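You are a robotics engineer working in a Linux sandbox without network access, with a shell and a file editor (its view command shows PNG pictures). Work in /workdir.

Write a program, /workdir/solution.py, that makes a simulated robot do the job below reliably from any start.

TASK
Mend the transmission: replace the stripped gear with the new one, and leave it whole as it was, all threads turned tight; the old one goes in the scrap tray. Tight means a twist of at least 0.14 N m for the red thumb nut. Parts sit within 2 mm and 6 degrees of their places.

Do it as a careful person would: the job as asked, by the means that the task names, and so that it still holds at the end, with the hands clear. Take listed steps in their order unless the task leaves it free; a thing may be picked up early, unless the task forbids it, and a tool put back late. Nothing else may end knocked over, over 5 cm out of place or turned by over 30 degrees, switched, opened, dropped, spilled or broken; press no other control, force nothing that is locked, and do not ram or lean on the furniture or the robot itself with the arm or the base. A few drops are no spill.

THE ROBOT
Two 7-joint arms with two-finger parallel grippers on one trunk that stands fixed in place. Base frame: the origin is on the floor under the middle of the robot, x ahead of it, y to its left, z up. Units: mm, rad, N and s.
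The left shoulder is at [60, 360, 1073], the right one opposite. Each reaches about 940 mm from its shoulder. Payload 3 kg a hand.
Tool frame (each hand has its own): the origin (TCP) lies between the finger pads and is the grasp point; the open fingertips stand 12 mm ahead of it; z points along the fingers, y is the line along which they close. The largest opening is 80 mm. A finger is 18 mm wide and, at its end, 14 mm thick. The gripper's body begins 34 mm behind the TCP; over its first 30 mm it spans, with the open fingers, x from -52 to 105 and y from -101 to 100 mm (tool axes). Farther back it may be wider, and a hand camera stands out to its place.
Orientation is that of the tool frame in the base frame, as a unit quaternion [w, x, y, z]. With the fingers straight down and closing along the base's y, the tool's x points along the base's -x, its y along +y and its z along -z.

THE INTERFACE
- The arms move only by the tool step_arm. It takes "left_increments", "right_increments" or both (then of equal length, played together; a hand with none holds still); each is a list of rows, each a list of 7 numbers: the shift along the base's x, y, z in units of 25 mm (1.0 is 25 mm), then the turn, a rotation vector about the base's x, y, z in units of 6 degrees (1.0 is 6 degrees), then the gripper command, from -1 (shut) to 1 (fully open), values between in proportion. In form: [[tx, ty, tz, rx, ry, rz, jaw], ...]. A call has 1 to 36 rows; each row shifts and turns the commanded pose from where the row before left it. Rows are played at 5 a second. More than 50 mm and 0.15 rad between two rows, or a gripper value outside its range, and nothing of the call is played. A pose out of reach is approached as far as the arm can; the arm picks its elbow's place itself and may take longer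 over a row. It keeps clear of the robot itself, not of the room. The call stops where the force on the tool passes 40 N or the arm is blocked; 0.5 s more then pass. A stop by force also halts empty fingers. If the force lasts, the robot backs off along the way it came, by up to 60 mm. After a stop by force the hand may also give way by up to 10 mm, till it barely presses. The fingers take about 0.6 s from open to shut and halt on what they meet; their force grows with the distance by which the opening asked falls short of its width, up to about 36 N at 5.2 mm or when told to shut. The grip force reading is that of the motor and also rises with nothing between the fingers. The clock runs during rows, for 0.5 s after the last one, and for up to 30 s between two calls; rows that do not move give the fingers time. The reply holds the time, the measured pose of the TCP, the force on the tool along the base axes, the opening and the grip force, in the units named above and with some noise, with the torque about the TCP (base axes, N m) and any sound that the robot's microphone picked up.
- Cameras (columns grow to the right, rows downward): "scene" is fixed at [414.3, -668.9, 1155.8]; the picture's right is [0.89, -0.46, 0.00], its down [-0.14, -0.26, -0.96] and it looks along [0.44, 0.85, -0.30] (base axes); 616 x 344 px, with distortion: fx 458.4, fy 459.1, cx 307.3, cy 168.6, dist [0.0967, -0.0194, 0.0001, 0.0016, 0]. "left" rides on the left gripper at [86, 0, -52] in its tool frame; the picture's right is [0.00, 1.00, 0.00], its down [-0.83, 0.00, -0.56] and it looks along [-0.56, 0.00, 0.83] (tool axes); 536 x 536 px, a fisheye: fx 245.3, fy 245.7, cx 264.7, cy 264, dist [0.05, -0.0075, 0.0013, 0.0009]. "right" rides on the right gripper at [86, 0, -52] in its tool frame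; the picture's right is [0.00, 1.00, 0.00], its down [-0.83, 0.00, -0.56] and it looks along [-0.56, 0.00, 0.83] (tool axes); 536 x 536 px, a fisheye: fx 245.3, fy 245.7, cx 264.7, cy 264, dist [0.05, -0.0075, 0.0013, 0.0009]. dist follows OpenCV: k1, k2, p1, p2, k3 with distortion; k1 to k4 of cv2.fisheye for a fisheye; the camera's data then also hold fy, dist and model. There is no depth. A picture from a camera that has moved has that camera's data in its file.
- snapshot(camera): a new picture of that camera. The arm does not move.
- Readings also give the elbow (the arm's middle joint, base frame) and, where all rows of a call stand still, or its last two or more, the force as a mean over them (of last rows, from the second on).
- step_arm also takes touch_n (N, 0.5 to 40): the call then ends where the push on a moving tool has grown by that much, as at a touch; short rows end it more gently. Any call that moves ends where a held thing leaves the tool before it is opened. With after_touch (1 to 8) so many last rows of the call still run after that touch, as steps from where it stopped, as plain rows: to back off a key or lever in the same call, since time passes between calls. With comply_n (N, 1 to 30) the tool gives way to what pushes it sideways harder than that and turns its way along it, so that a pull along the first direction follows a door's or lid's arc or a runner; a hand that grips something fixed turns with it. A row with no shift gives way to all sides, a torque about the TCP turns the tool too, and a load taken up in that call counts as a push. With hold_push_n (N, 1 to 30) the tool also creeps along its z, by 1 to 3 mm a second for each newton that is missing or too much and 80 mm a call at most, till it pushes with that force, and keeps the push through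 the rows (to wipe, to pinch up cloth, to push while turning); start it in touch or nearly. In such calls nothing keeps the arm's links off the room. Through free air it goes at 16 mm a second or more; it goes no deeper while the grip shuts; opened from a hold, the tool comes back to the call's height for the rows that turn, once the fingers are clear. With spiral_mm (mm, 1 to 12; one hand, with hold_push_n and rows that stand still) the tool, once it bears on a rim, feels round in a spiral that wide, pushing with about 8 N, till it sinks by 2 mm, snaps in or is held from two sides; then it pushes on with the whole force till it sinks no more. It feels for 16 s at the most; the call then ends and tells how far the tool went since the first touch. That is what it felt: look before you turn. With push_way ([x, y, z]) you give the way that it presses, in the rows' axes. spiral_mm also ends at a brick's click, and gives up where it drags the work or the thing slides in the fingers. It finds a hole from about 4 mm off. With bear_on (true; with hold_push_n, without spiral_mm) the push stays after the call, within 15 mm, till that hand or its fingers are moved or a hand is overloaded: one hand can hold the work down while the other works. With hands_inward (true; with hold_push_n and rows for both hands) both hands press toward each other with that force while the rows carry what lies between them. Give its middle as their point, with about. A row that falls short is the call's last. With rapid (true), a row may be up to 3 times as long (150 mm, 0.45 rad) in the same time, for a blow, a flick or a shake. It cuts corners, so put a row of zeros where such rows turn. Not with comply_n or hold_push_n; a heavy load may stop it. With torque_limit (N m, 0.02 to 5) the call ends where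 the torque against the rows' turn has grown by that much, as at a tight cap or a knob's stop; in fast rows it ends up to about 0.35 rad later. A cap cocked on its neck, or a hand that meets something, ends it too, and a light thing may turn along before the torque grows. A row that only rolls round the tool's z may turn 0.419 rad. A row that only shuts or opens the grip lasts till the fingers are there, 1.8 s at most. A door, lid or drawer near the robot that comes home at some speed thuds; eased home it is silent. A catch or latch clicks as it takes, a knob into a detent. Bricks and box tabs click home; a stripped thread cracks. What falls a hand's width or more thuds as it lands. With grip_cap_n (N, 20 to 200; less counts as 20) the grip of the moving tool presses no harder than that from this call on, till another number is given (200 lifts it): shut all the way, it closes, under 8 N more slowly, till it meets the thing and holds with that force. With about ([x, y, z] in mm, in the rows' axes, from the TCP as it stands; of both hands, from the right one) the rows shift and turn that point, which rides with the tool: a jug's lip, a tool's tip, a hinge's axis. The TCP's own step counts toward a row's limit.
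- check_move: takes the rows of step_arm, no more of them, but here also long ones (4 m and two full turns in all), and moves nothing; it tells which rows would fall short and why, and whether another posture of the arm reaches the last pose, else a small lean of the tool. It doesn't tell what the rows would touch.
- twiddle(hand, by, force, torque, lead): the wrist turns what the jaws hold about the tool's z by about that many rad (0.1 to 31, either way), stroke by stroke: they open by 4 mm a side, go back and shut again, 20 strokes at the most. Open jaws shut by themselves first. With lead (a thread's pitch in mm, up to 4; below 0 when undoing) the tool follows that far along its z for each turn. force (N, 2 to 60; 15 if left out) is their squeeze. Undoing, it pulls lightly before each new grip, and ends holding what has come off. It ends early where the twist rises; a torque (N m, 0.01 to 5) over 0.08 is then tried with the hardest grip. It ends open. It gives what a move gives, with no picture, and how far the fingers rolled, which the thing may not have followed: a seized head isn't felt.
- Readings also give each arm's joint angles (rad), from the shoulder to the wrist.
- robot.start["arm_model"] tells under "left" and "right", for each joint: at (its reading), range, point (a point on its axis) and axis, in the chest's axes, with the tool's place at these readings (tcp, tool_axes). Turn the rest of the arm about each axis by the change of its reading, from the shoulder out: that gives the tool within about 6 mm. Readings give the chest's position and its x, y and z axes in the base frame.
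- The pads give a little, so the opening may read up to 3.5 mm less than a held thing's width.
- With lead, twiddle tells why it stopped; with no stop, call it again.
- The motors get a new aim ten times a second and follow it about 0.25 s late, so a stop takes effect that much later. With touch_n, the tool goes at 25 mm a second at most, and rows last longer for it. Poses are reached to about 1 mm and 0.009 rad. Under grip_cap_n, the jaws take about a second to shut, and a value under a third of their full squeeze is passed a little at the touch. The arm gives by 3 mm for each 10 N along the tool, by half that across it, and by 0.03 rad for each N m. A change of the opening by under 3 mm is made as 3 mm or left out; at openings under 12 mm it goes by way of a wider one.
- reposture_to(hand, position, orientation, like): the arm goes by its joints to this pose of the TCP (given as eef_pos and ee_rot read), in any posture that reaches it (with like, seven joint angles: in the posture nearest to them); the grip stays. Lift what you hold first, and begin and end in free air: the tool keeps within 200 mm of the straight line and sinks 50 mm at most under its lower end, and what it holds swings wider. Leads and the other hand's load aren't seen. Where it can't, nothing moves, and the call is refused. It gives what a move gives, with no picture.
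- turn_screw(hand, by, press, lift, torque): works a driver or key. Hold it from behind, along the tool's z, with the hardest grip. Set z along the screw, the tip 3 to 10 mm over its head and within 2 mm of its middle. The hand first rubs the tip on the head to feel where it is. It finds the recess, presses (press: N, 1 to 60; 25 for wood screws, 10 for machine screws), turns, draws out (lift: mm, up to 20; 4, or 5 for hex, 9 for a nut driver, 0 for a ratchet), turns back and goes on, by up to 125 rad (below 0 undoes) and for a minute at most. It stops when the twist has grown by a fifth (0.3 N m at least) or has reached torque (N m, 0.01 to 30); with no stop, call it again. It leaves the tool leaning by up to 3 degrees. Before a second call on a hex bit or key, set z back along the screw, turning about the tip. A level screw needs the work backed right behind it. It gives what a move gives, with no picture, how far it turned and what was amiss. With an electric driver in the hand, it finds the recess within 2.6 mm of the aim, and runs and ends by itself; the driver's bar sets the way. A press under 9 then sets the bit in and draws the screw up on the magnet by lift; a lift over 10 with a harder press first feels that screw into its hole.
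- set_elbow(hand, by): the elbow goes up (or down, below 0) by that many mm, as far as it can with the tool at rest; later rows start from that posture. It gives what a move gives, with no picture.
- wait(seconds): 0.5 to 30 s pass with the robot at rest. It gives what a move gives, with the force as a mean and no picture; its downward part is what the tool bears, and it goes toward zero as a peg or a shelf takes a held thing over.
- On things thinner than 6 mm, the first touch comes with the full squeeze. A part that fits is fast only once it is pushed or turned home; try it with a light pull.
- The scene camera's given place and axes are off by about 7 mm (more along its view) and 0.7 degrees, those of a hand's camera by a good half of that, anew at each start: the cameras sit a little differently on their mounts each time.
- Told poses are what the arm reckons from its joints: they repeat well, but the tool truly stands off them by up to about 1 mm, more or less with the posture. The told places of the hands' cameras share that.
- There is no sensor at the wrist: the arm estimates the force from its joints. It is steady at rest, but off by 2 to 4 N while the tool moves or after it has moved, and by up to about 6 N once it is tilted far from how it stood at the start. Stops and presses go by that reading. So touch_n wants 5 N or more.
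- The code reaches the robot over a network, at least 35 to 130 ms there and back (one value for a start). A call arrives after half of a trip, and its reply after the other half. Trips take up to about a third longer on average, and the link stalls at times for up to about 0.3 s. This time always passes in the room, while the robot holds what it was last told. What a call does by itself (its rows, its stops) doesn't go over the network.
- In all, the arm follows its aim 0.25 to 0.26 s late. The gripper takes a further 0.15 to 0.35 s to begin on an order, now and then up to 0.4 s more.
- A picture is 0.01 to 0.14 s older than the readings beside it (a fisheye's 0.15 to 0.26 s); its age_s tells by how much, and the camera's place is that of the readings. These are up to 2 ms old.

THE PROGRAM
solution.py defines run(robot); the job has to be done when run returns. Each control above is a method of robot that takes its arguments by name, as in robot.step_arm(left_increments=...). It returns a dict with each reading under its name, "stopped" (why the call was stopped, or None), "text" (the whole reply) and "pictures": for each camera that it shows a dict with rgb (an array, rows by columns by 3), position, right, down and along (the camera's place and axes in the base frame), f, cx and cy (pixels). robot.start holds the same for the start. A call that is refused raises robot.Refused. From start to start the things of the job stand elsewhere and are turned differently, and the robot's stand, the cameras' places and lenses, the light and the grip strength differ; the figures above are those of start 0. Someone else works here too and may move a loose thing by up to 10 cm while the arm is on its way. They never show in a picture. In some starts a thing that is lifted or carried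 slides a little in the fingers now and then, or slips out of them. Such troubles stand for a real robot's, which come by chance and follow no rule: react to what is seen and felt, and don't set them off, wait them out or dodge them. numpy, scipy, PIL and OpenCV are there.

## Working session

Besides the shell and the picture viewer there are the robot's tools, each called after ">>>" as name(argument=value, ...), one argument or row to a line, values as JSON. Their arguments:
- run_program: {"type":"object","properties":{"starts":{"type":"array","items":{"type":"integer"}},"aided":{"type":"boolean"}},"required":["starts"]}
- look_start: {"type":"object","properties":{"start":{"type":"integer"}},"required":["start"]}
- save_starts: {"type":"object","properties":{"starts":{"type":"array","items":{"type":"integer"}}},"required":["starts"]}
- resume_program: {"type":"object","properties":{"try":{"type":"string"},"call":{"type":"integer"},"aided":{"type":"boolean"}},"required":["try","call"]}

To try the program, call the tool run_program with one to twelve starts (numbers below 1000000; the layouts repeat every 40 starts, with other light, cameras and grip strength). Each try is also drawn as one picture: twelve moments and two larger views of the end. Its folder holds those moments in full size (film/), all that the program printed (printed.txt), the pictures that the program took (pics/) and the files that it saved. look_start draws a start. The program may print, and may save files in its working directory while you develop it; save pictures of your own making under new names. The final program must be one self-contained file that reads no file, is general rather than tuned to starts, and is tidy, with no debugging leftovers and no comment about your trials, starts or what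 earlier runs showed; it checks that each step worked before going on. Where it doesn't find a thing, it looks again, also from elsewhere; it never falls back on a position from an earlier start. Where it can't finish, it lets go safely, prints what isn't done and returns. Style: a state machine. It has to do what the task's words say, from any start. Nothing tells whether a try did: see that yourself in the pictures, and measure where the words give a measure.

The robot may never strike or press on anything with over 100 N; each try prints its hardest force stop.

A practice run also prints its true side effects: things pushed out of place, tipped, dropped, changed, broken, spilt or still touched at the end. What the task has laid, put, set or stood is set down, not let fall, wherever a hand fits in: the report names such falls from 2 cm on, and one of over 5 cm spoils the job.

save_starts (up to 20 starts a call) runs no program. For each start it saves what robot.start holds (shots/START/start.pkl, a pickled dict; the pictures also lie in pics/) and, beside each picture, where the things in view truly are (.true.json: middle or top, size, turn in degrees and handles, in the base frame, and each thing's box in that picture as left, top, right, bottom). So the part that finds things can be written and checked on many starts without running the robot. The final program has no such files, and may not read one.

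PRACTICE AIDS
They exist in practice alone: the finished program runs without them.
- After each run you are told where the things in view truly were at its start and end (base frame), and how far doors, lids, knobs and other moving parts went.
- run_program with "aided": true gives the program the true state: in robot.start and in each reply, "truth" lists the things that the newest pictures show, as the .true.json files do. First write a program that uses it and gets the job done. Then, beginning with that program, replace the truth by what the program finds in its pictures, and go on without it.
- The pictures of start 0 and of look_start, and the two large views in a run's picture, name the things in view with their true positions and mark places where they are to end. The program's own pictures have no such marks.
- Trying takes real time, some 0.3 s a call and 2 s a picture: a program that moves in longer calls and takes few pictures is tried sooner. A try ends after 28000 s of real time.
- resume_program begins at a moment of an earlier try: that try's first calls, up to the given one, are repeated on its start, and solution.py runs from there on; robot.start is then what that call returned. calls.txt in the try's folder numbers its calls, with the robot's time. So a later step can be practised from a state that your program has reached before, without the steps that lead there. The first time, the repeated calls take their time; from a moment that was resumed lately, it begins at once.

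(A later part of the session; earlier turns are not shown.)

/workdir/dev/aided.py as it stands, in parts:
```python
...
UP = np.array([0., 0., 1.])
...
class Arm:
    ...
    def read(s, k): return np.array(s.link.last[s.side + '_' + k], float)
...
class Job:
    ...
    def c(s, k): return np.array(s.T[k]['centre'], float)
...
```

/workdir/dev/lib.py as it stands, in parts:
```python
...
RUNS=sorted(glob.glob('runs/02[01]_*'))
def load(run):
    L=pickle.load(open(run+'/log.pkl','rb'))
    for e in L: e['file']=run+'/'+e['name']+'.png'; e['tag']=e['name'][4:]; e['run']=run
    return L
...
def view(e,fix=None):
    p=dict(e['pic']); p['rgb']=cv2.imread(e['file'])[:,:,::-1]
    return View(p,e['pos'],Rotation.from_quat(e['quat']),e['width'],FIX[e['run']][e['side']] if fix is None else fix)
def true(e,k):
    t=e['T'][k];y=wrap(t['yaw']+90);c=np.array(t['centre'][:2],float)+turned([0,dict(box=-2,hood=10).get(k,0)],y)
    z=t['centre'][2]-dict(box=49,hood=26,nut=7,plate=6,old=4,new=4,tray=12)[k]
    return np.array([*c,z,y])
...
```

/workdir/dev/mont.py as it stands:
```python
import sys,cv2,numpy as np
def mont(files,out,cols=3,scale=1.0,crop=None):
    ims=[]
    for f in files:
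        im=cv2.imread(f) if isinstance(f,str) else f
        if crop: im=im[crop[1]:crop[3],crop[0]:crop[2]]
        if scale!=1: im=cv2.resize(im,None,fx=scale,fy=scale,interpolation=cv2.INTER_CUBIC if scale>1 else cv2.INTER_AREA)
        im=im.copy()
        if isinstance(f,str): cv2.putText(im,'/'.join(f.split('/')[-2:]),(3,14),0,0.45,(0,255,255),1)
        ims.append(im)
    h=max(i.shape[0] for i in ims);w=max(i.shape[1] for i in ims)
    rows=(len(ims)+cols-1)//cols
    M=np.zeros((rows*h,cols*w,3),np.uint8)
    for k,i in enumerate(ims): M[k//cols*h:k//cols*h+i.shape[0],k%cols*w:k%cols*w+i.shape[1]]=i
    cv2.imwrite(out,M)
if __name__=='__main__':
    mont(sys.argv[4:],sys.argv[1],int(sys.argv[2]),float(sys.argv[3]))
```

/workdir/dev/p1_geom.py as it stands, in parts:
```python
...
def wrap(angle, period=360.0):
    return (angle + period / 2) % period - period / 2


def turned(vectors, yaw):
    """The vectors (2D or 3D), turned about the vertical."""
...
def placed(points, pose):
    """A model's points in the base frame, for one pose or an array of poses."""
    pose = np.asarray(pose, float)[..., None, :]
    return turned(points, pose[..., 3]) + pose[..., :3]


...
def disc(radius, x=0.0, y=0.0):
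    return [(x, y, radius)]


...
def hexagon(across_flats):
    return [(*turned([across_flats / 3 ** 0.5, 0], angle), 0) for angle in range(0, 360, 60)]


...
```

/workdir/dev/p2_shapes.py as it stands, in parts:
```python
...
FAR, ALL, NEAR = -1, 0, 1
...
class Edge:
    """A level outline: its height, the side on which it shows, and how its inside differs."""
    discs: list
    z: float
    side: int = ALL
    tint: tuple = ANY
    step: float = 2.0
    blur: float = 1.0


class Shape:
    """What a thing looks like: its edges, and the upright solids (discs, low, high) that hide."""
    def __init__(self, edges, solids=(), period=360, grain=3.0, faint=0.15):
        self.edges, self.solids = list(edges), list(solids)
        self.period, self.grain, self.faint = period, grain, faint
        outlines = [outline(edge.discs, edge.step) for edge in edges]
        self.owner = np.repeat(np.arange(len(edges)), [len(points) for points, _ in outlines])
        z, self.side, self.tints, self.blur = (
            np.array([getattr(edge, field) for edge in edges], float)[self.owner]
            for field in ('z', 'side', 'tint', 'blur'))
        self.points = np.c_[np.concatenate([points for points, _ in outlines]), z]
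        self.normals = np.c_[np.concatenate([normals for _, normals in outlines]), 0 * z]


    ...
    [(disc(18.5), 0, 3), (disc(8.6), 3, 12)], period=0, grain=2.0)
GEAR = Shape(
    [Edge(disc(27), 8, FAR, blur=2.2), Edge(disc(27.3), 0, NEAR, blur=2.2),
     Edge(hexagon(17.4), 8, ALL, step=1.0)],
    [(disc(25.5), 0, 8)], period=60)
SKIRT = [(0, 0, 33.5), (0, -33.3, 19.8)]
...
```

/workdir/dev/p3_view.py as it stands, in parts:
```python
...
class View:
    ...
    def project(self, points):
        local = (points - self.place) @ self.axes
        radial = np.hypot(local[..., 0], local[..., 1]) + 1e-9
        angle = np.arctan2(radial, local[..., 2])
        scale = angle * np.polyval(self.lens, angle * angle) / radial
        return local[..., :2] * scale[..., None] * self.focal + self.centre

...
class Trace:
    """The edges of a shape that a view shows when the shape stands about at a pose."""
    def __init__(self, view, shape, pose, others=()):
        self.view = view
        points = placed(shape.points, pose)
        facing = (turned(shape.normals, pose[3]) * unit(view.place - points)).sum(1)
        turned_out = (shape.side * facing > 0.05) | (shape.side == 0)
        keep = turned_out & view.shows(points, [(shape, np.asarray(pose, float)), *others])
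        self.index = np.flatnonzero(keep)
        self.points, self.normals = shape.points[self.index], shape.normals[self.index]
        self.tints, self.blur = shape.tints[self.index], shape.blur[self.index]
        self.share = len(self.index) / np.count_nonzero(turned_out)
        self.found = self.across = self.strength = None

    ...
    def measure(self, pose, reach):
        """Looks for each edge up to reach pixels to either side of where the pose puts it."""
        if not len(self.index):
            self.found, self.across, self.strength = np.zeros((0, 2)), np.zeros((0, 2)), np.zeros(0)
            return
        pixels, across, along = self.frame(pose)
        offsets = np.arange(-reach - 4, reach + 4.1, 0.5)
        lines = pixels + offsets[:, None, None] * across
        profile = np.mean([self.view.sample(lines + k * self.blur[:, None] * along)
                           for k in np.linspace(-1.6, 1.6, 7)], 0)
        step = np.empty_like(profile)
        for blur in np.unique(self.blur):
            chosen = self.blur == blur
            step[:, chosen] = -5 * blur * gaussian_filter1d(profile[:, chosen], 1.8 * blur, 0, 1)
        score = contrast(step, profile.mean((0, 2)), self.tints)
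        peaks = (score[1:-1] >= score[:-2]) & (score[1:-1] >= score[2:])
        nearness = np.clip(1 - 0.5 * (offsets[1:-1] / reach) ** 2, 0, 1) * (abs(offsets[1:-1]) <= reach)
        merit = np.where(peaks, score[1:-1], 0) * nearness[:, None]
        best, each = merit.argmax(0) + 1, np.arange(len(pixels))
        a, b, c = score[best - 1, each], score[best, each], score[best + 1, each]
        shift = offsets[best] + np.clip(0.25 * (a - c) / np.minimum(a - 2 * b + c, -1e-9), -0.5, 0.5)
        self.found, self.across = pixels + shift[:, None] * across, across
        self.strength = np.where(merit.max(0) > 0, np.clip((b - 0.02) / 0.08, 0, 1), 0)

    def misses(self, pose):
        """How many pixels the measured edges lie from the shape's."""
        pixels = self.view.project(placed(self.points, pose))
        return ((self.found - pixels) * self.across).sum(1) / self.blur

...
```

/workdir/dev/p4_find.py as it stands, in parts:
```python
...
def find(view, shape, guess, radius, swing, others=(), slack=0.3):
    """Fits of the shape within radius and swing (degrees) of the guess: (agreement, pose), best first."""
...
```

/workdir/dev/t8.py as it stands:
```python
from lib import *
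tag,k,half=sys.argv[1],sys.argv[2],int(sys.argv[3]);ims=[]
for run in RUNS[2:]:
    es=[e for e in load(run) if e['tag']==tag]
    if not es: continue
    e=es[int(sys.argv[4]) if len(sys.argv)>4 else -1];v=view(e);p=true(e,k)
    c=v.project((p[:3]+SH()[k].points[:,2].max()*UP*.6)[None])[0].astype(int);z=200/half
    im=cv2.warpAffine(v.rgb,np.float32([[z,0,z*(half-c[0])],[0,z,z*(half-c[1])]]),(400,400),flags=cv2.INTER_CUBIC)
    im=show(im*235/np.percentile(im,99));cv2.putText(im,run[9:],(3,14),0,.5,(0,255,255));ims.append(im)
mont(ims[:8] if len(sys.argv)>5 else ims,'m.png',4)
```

View /workdir/m.png

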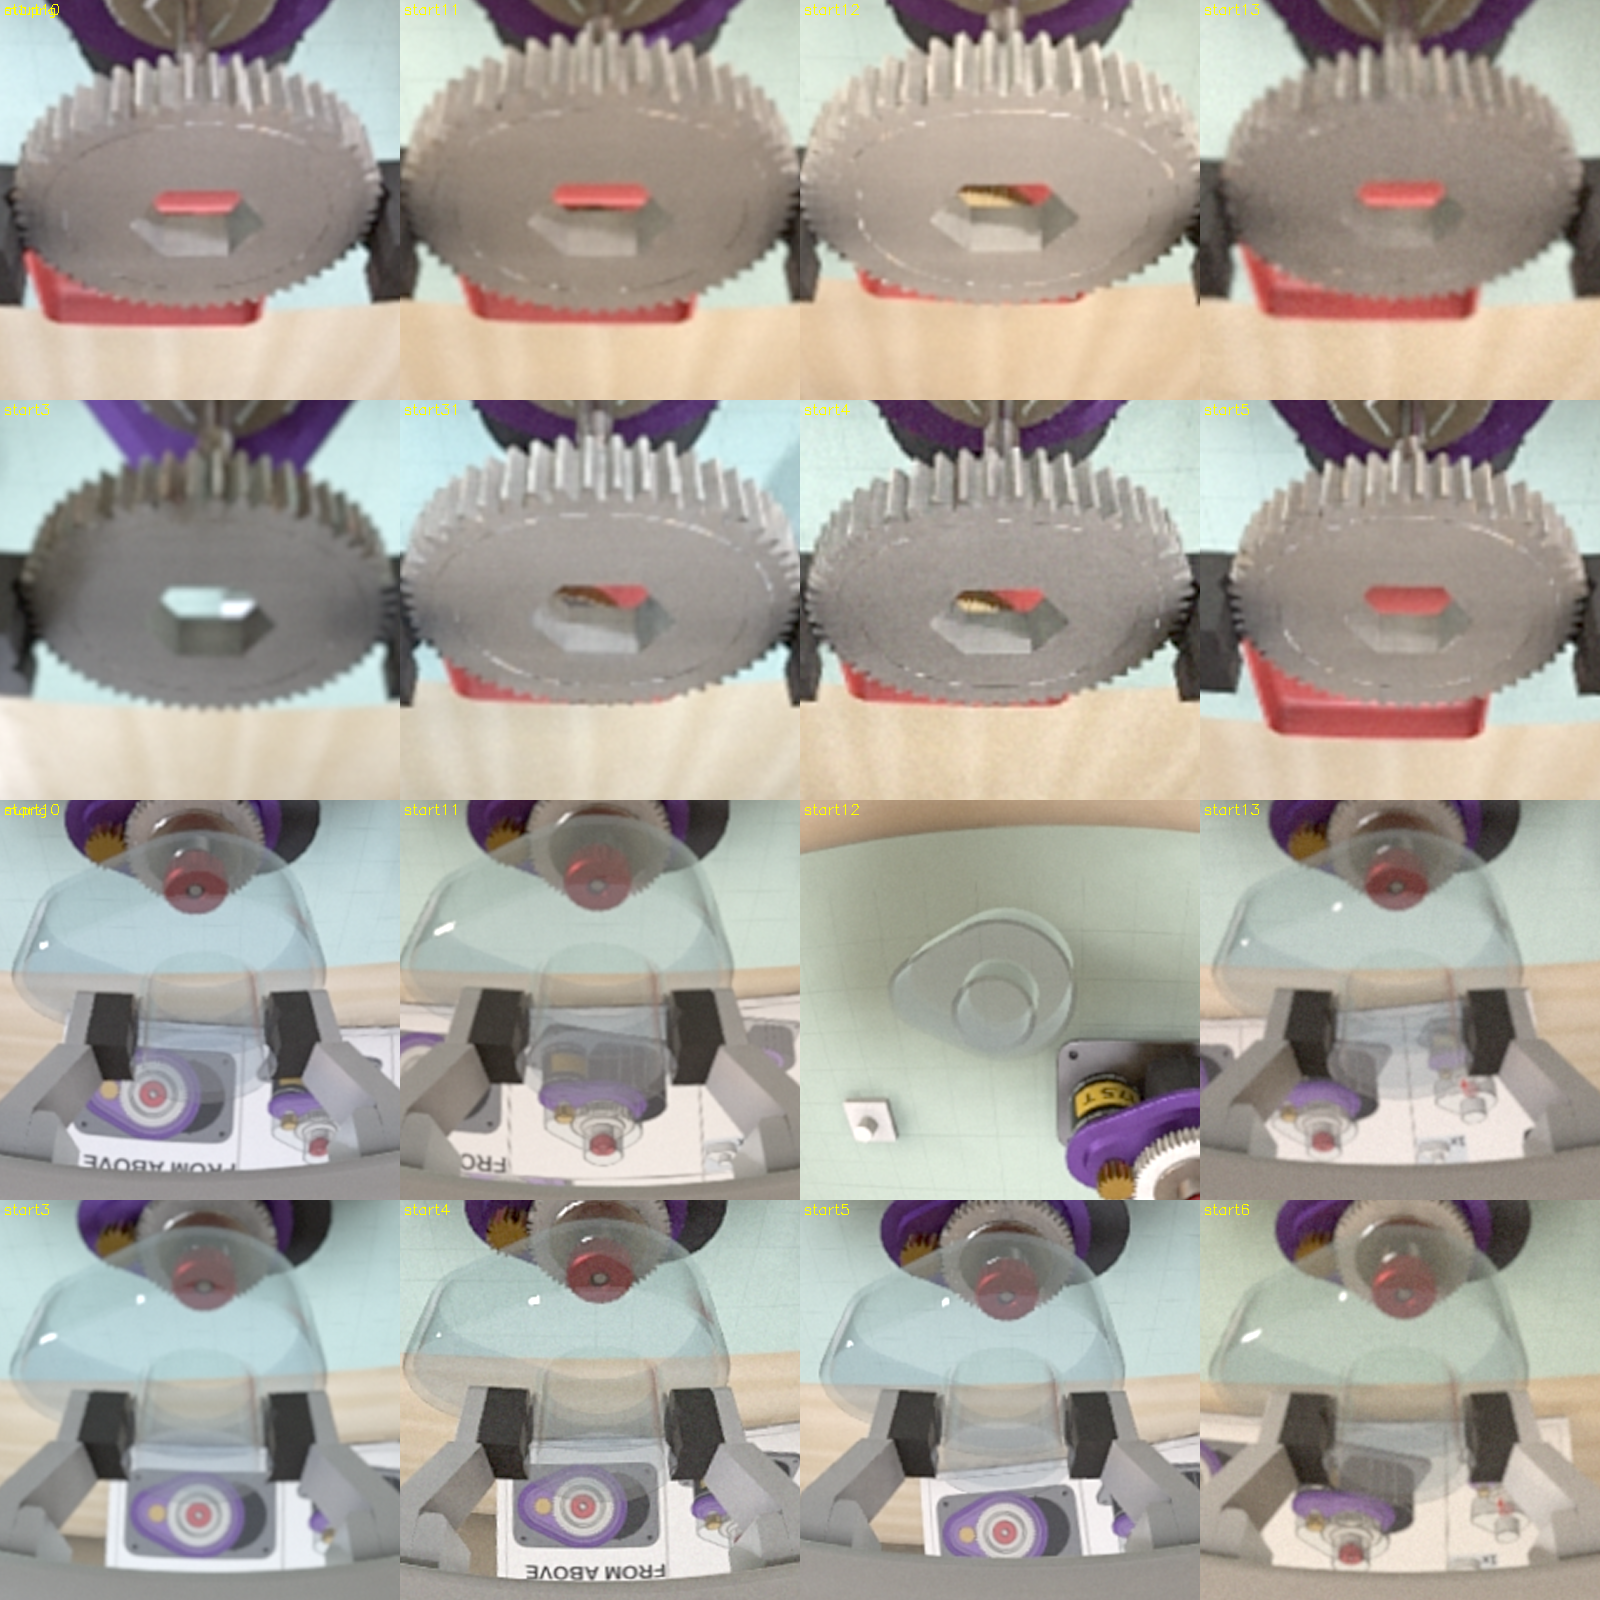

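```bash
cd /workdir && python3 dev/t8.py over_hood hood 75 -1 x && cp m.png m1.png && python3 dev/t8.py up_hood hood 115 -1 x && python3 dev/mont.py m.png 1 1 m1.png m.png
```

```text
(no output)
```

View /workdir/m.png

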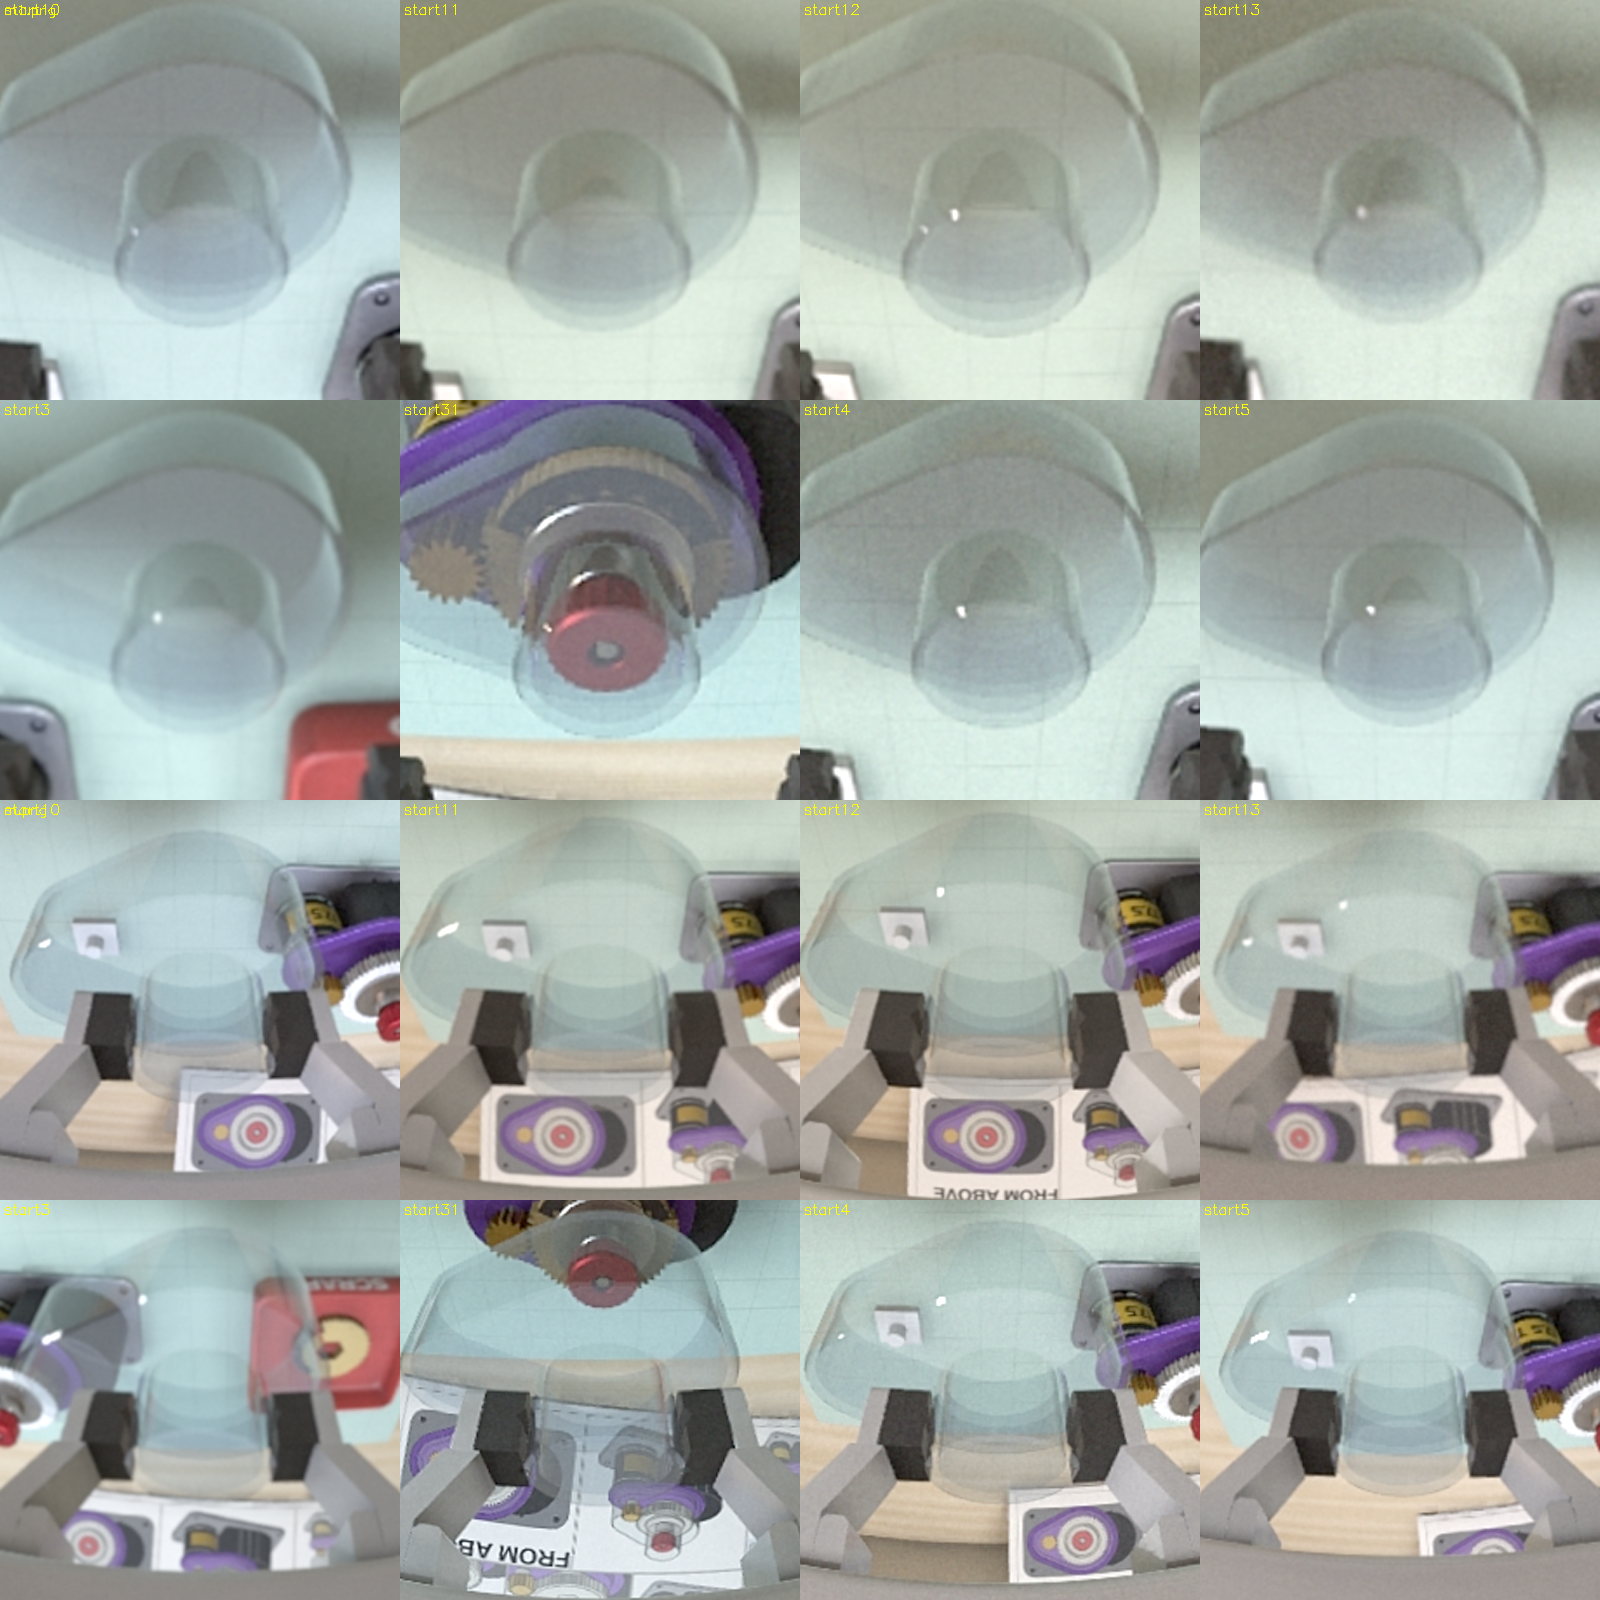

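```bash
cd /workdir && python3 - <<'E'
s=open('dev/p2_shapes.py').read()
s=s.replace("""    blur: float = 1.0
""","""    blur: float = 1.0
    run: float = 1.6
""")
s=s.replace("z, self.side, self.tints, self.blur = (","z, self.side, self.tints, self.blur, self.run = (").replace("('z', 'side', 'tint', 'blur')","('z', 'side', 'tint', 'blur', 'run')")
s=s.replace("""GEAR = Shape(
    [Edge(disc(27), 8, FAR, blur=2.2), Edge(disc(27.3), 0, NEAR, blur=2.2),
     Edge(hexagon(17.4), 8, ALL, step=1.0)],
    [(disc(25.5), 0, 8)], period=60)""","""BORE, WEB = hexagon(17.4), hexagon(45)
GEAR = Shape(
    [Edge(disc(27), 8, FAR, blur=2.2, run=3.5), Edge(disc(27.3), 0, NEAR, blur=2.2, run=3.5),
     Edge(BORE, 8, ALL, step=1.0), Edge(BORE, 0, FAR, step=1.0)],
    [([BORE[i - 1], WEB[i - 1], WEB[i], BORE[i]], 0, 8) for i in range(6)], period=60)""")
open('dev/p2_shapes.py','w').write(s)
s=open('dev/p3_view.py').read()
s=s.replace("self.tints, self.blur = shape.tints[self.index], shape.blur[self.index]","self.tints, self.blur, self.run = shape.tints[self.index], shape.blur[self.index], shape.run[self.index]\n        self.faint = shape.faint")
s=s.replace("""lines + k * self.blur[:, None] * along)
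                           for k in np.linspace(-1.6, 1.6, 7)], 0)""","""lines + k * self.run[:, None] * along)
                           for k in np.linspace(-1, 1, 7)], 0)""")
s=s.replace("np.clip((b - 0.02) / 0.08, 0, 1)","np.clip(1.9 * b / self.faint - 0.25, 0, 1)")
open('dev/p3_view.py','w').write(s)
E
cat > dev/t9.py <<'E'
from lib import *
rng=np.random.default_rng(0)
D={}
for run in RUNS[1:]:
    for e in load(run):
        t=e['tag']
        if t.endswith('_hood') and t[:-5] in('over','near','left','up','carried','low','above','lift') and e['T']['hood']['tilt']<3:
            p=true(e,'hood');on=gap(p,true(e,'box'))<9
            if t[:-5] in('over','near','left'):
                if on: continue
                p[2]=748
            elif abs(e['width']-34)>2: continue
            else: p[2]=e['pos'][2]-45
            D.setdefault(t[:-5]+('N' if on and t[:-5]!='above' else ''),[]).append((e,view(e),p,p+[*rng.uniform(-2,2,2),0,rng.uniform(-20,20)]))
def test(name,H):
    print(name)
    for t,l in D.items():
        if t in('liftN','upN','lift'): continue
        R=[]
        for e,v,p,g in l:
            a,q=find(v,H,g,4,30,[],.3)[0];d=q-p;d[:2]=turned(d[:2],-e['yaw']);d[3]=wrap(d[3]);R.append([*d,a])
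        R=np.array(R);print('  ',t.ljust(8),'med',np.median(R,0),'std',R.std(0),'maxyaw %.1f'%abs(R[:,3]).max())
T=disc(17)
def mk(run,blur,which,solid=True):
    E=dict(a=(SKIRT,0,NEAR),b=(SKIRT,30,FAR),c=(T,52.5,FAR),d=(SKIRT,30,NEAR),e=(T,30,NEAR),f=(T,52.5,NEAR),g=(SKIRT,0,FAR))
    return Shape([Edge(*E[k],run=run,blur=blur) for k in which],[(T,31,52)] if solid else [],faint=.05)
if __name__=='__main__':
    test('abc 5',mk(5,1,'abc'));test('abcd 5',mk(5,1,'abcd'));test('abc 5 1.5',mk(5,1.5,'abc'))
E
time python3 dev/t9.py
```

```text
abc 5
   carried  med [-0.1   0.19 -0.01  2.61  0.71] std [ 0.72  0.73  0.39 10.32  0.08] maxyaw 39.6
   low      med [-0.73  0.04 -0.21  2.56  0.8 ] std [0.58 0.63 0.3  3.37 0.07] maxyaw 14.0
   left     med [-0.43 -0.3  -0.62 -2.22  0.74] std [0.5  0.72 0.31 3.51 0.04] maxyaw 4.9
   over     med [ 0.08 -0.33 -0.33 -2.61  0.76] std [0.74 0.61 0.2  3.12 0.05] maxyaw 5.2
   near     med [-0.25 -0.54 -0.26  2.26  0.69] std [0.6  0.7  0.16 3.36 0.08] maxyaw 5.4
   up       med [-0.17 -0.05 -0.11  2.95  0.64] std [ 0.86  1.34  0.35 13.    0.14] maxyaw 47.4
   above    med [ 0.26 -0.29  0.03  2.47  0.62] std [ 1.54  1.19  0.31 10.46  0.11] maxyaw 25.7
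abcd 5
   carried  med [-0.36 -0.15 -0.26  2.45  0.53] std [0.72 0.78 0.56 2.57 0.08] maxyaw 9.3
   low      med [-0.76  0.02 -0.17  2.49  0.69] std [0.6  0.64 0.35 0.92 0.05] maxyaw 3.4
   left     med [-0.65 -0.24 -0.6   1.52  0.62] std [0.75 0.76 0.21 2.24 0.05] maxyaw 5.1
   over     med [ 0.13 -0.27 -0.59  0.22  0.6 ] std [0.81 0.58 0.18 1.01 0.05] maxyaw 2.8
   near     med [-0.1  -0.5  -0.25  1.99  0.59] std [0.68 0.69 0.32 1.18 0.07] maxyaw 5.1
   up       med [-0.26 -0.04 -0.1   2.48  0.55] std [0.97 0.37 0.41 1.36 0.05] maxyaw 6.6
   above    med [-0.46 -0.23  0.02  2.57  0.6 ] std [1.   0.59 0.31 1.7  0.09] maxyaw 6.7
abc 5 1.5
   carried  med [ 0.04  0.23 -0.08  2.57  0.74] std [ 0.71  0.73  0.32 10.52  0.1 ] maxyaw 39.6
   low      med [-0.75  0.   -0.16  2.52  0.81] std [0.59 0.64 0.29 3.5  0.05] maxyaw 14.5
   left     med [-0.41 -0.29 -0.55 -1.47  0.78] std [0.52 0.71 0.22 3.4  0.05] maxyaw 4.8
   over     med [ 0.11 -0.27 -0.39 -2.12  0.84] std [0.8  0.58 0.15 2.53 0.07] maxyaw 5.4
   near     med [-0.36 -0.51 -0.17  2.32  0.78] std [0.67 0.7  0.12 2.18 0.04] maxyaw 4.9
   up       med [-0.24 -0.02 -0.15  2.62  0.73] std [ 0.91  1.37  0.28 13.19  0.11] maxyaw 47.2
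   above    med [ 0.13 -0.23  0.04  2.65  0.71] std [ 1.8   1.24  0.27 10.62  0.12] maxyaw 26.0
real	0m12.254s
user	0m10.862s
sys	0m1.294s
```

```bash
cd /workdir && cat > dev/t10.py <<'E'
from lib import *
cams=pickle.load(open('dev/cams.pkl','rb'))
ims=[]
for run,tag,i,half in(('runs/021_start5','low_hood',0,135),('runs/021_start5','near_hood',-1,110),('runs/021_start5','hoodview',0,80),('runs/021_start5','hoodview',1,80)):
    e=[e for e in load(run) if e['tag']==tag][i];v=view(e,cams.get(e['file']));p=true(e,'hood');p[2]=e['pos'][2]-45 if tag=='low_hood' else 748
    t=Trace(v,HOOD,p);px=v.project(placed(t.points,p));c=((px.min(0)+px.max(0))/2).astype(int);z=400/half
    im=cv2.warpAffine(v.rgb,np.float32([[z,0,z*(half-c[0])],[0,z,z*(half-c[1])]]),(800,800),flags=cv2.INTER_CUBIC)
    m=cv2.GaussianBlur(im,(0,0),40);im=np.clip(128+400*(im/m-1),0,255).astype(np.uint8)[:,:,::-1].copy()
    for a in px[::2]: cv2.circle(im,tuple(((a-c+half)*z*8).astype(int)),12,(0,0,255),-1,cv2.LINE_AA,3)
    ims.append(im);print(p,e['T']['hood'])
mont(ims,'m.png',2)
E
python3 dev/t10.py
```

```text
[ 686.  -165.   770.4    0. ] {'name': 'clear gear hood', 'centre': [686.0, -175.0, 796.0], 'size': [87.0, 67.0, 52.0], 'yaw': -90.0, 'tilt': 1, 'foot_top_z': [770.0, 823.0]}
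[ 686. -165.  748.    0.] {'name': 'clear gear hood', 'centre': [686.0, -175.0, 774.0], 'size': [87.0, 67.0, 52.0], 'yaw': -90.0, 'tilt': 0, 'foot_top_z': [748.0, 800.0]}
[ 686. -165.  748.    0.] {'name': 'clear gear hood', 'centre': [686.0, -175.0, 774.0], 'size': [87.0, 67.0, 52.0], 'yaw': -90.0, 'tilt': 0, 'foot_top_z': [748.0, 800.0]}
[ 686. -165.  748.    0.] {'name': 'clear gear hood', 'centre': [686.0, -175.0, 774.0], 'size': [87.0, 67.0, 52.0], 'yaw': -90.0, 'tilt': 0, 'foot_top_z': [748.0, 800.0]}
```

View /workdir/m.png

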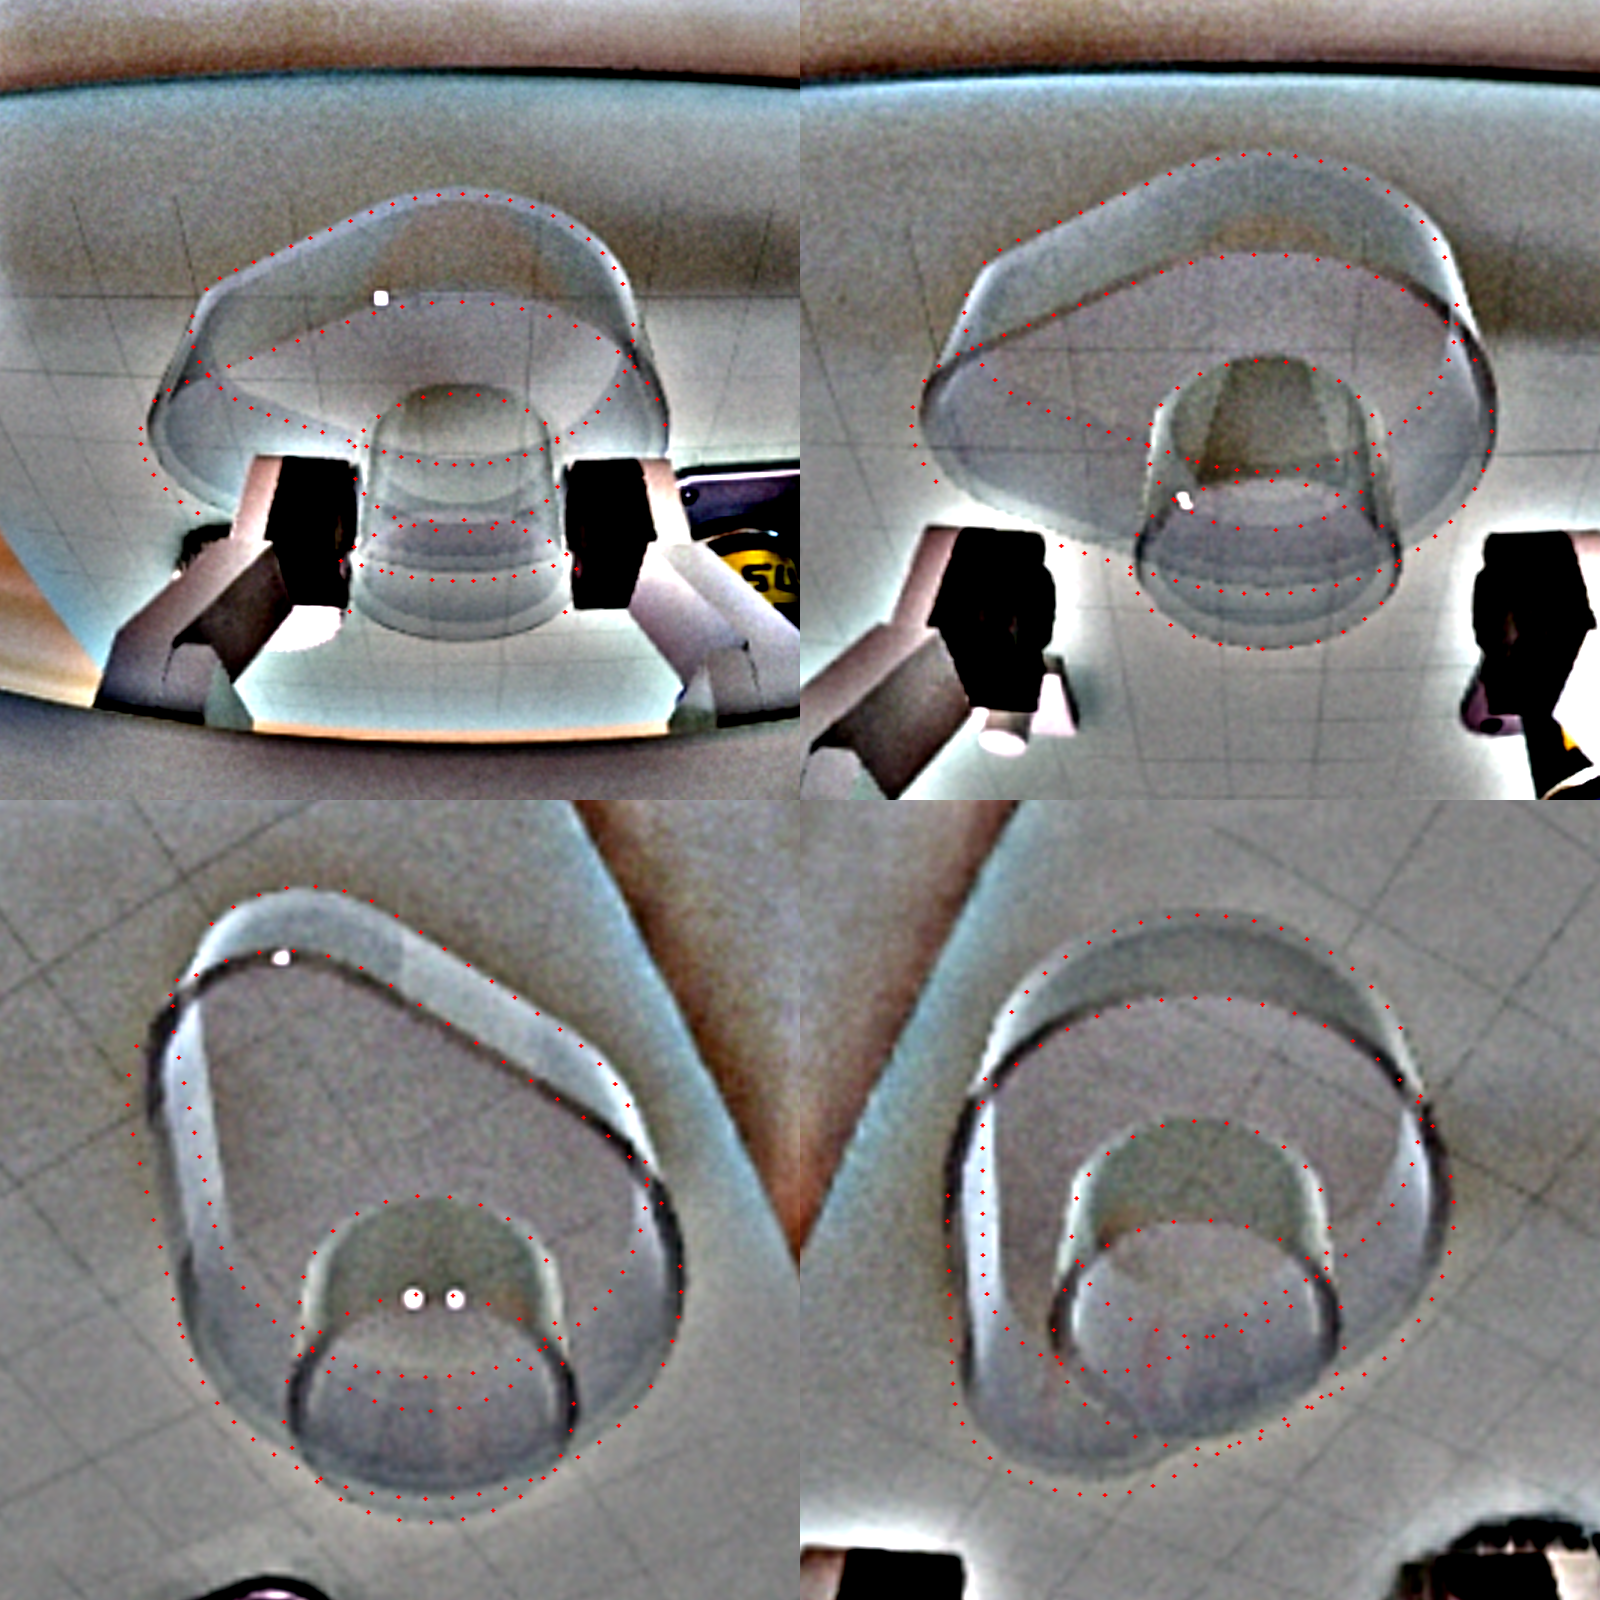

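```bash
cd /workdir && python3 - <<'E'
s=open('dev/p2_shapes.py').read()
a=s.index('SKIRT =');b=s.index('TRAY =')
s=s[:a]+'''SKIRT = [(0, 0, 33.6), (0, -33.3, 19.8)]
SHOULDER = [(0, 0, 32.5), (0, -33.3, 18.3)]
HOOD = Shape(
    [Edge(SKIRT, 0, NEAR, run=5), Edge(SHOULDER, 30, FAR, run=5), Edge(SHOULDER, 30, NEAR, run=5),
     Edge(disc(17), 30, NEAR, run=4), Edge(disc(17), 52.5, FAR, run=4)],
    [(disc(16), 31, 52)], faint=0.05)
'''+s[b:]
open('dev/p2_shapes.py','w').write(s)
E
cat > dev/t11.py <<'E'
from lib import *
cams=pickle.load(open('dev/cams.pkl','rb'))
D=[]
for run in RUNS[1:]:
    for e in load(run):
        t=e['tag']
        if t not in('over_hood','near_hood','left_hood','low_hood','hoodview','carried_hood') or e['T']['hood']['tilt']>1: continue
        p=true(e,'hood')
        if gap(p,true(e,'box'))<9: continue
        p[2]=e['pos'][2]-45 if t in('low_hood','carried_hood') else 748
        D.append((view(e),p,p.copy(),t))
def mk(x):
    S=lambda a,b,c:[(0,0,a),(0,c,b)]
    return Shape([Edge(S(*x[0:3]),x[3],NEAR,run=5),Edge(S(*x[4:7]),x[7],FAR,run=5),Edge(S(*x[8:11]),x[11],NEAR,run=5),Edge(disc(x[12]),x[13],NEAR,run=4),Edge(disc(x[14]),x[15],FAR,run=4)],[(disc(16),31,52)],faint=.05)
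def basis(H,idx):
    P=H.points[idx];Nn=H.normals[idx];ow=H.owner[idx];out=[]
    for j,e in enumerate(H.edges):
        m=(ow==j)[:,None]*1.;d=np.array(e.discs,float)
        if len(d)==2:
            s=np.clip(((P[:,1]-d[0,2]*Nn[:,1])/(d[1,1]+(d[1,2]-d[0,2])*Nn[:,1])),0,1)[:,None]
            out+=[m*(1-s)*Nn,m*s*Nn,m*s*np.array([0,1,0]),m*UP]
        else: out+=[m*Nn,m*UP]
    return out
x=np.array([33.6,19.8,-33.3,0, 32.5,18.3,-33.3,30, 32.5,18.3,-33.3,30, 17,30,17,52.5])
for reach in(5,4,3,3,2.5,2.5):
    H=mk(x);A=np.eye(16)*5;A[3,3]=1e5;g=np.zeros(16);st=[[] for _ in H.edges]
    for v,p,p0,tag in D:
        t=Trace(v,H,p);t.measure(p,reach);r=t.misses(p);J=np.stack([(t.misses(p+d)-r)/.01 for d in np.eye(4)*.01],1);P=t.points.copy();G=[]
        for b in basis(H,t.index): t.points=P+.01*b;G.append((t.misses(p)-r)/.01)
        G=np.stack(G,1);w=t.strength/(1+(r/(.3*reach))**2)/1.5**2;sig=np.array([.8,.8,.4,.4])
        B=J.T@(J*w[:,None])+np.diag(1/sig**2);b=J.T@(w*r)+(p-p0)/sig**2;C=G.T@(J*w[:,None])
        A+=G.T@(G*w[:,None])-C@np.linalg.solve(B,C.T);g+=G.T@(w*r)-C@np.linalg.solve(B,b);p-=np.linalg.solve(B,b)
        for j in range(5): st[j]+=list(abs(r[H.owner[t.index]==j]))
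    x=x-np.linalg.solve(A,g);print(x,np.array([np.median(s) for s in st]))
E
time python3 dev/t11.py
```

```text
[ 33.62  19.02 -33.62   0.    33.04  17.59 -34.5   29.11  32.54  17.99 -33.24  29.11  16.07  28.89  16.78  52.46] [1.09 1.08 1.71 1.46 1.06]
[ 33.72  18.64 -33.99   0.    33.35  17.55 -34.89  28.68  32.29  17.62 -33.06  28.18  15.15  27.49  16.75  52.41] [0.56 0.58 1.16 1.06 0.59]
[ 33.83  18.46 -34.26   0.    33.63  17.78 -34.87  28.39  31.8   16.84 -33.48  27.13  14.54  26.44  16.77  52.36] [0.34 0.37 0.74 0.46 0.43]
[ 33.88  18.37 -34.42   0.    33.78  17.98 -34.74  28.22  31.44  16.13 -34.06  26.35  14.39  26.11  16.8   52.31] [0.25 0.28 0.44 0.27 0.35]
[ 33.9   18.32 -34.51   0.    33.82  18.1  -34.66  28.14  31.34  15.81 -34.41  26.1   14.36  26.03  16.82  52.29] [0.18 0.23 0.22 0.23 0.3 ]
[ 33.9   18.3  -34.54   0.    33.84  18.16 -34.6   28.12  31.31  15.67 -34.58  26.04  14.36  26.02  16.82  52.29] [0.14 0.21 0.19 0.22 0.28]
real	0m3.754s
user	0m3.588s
sys	0m0.310s
```

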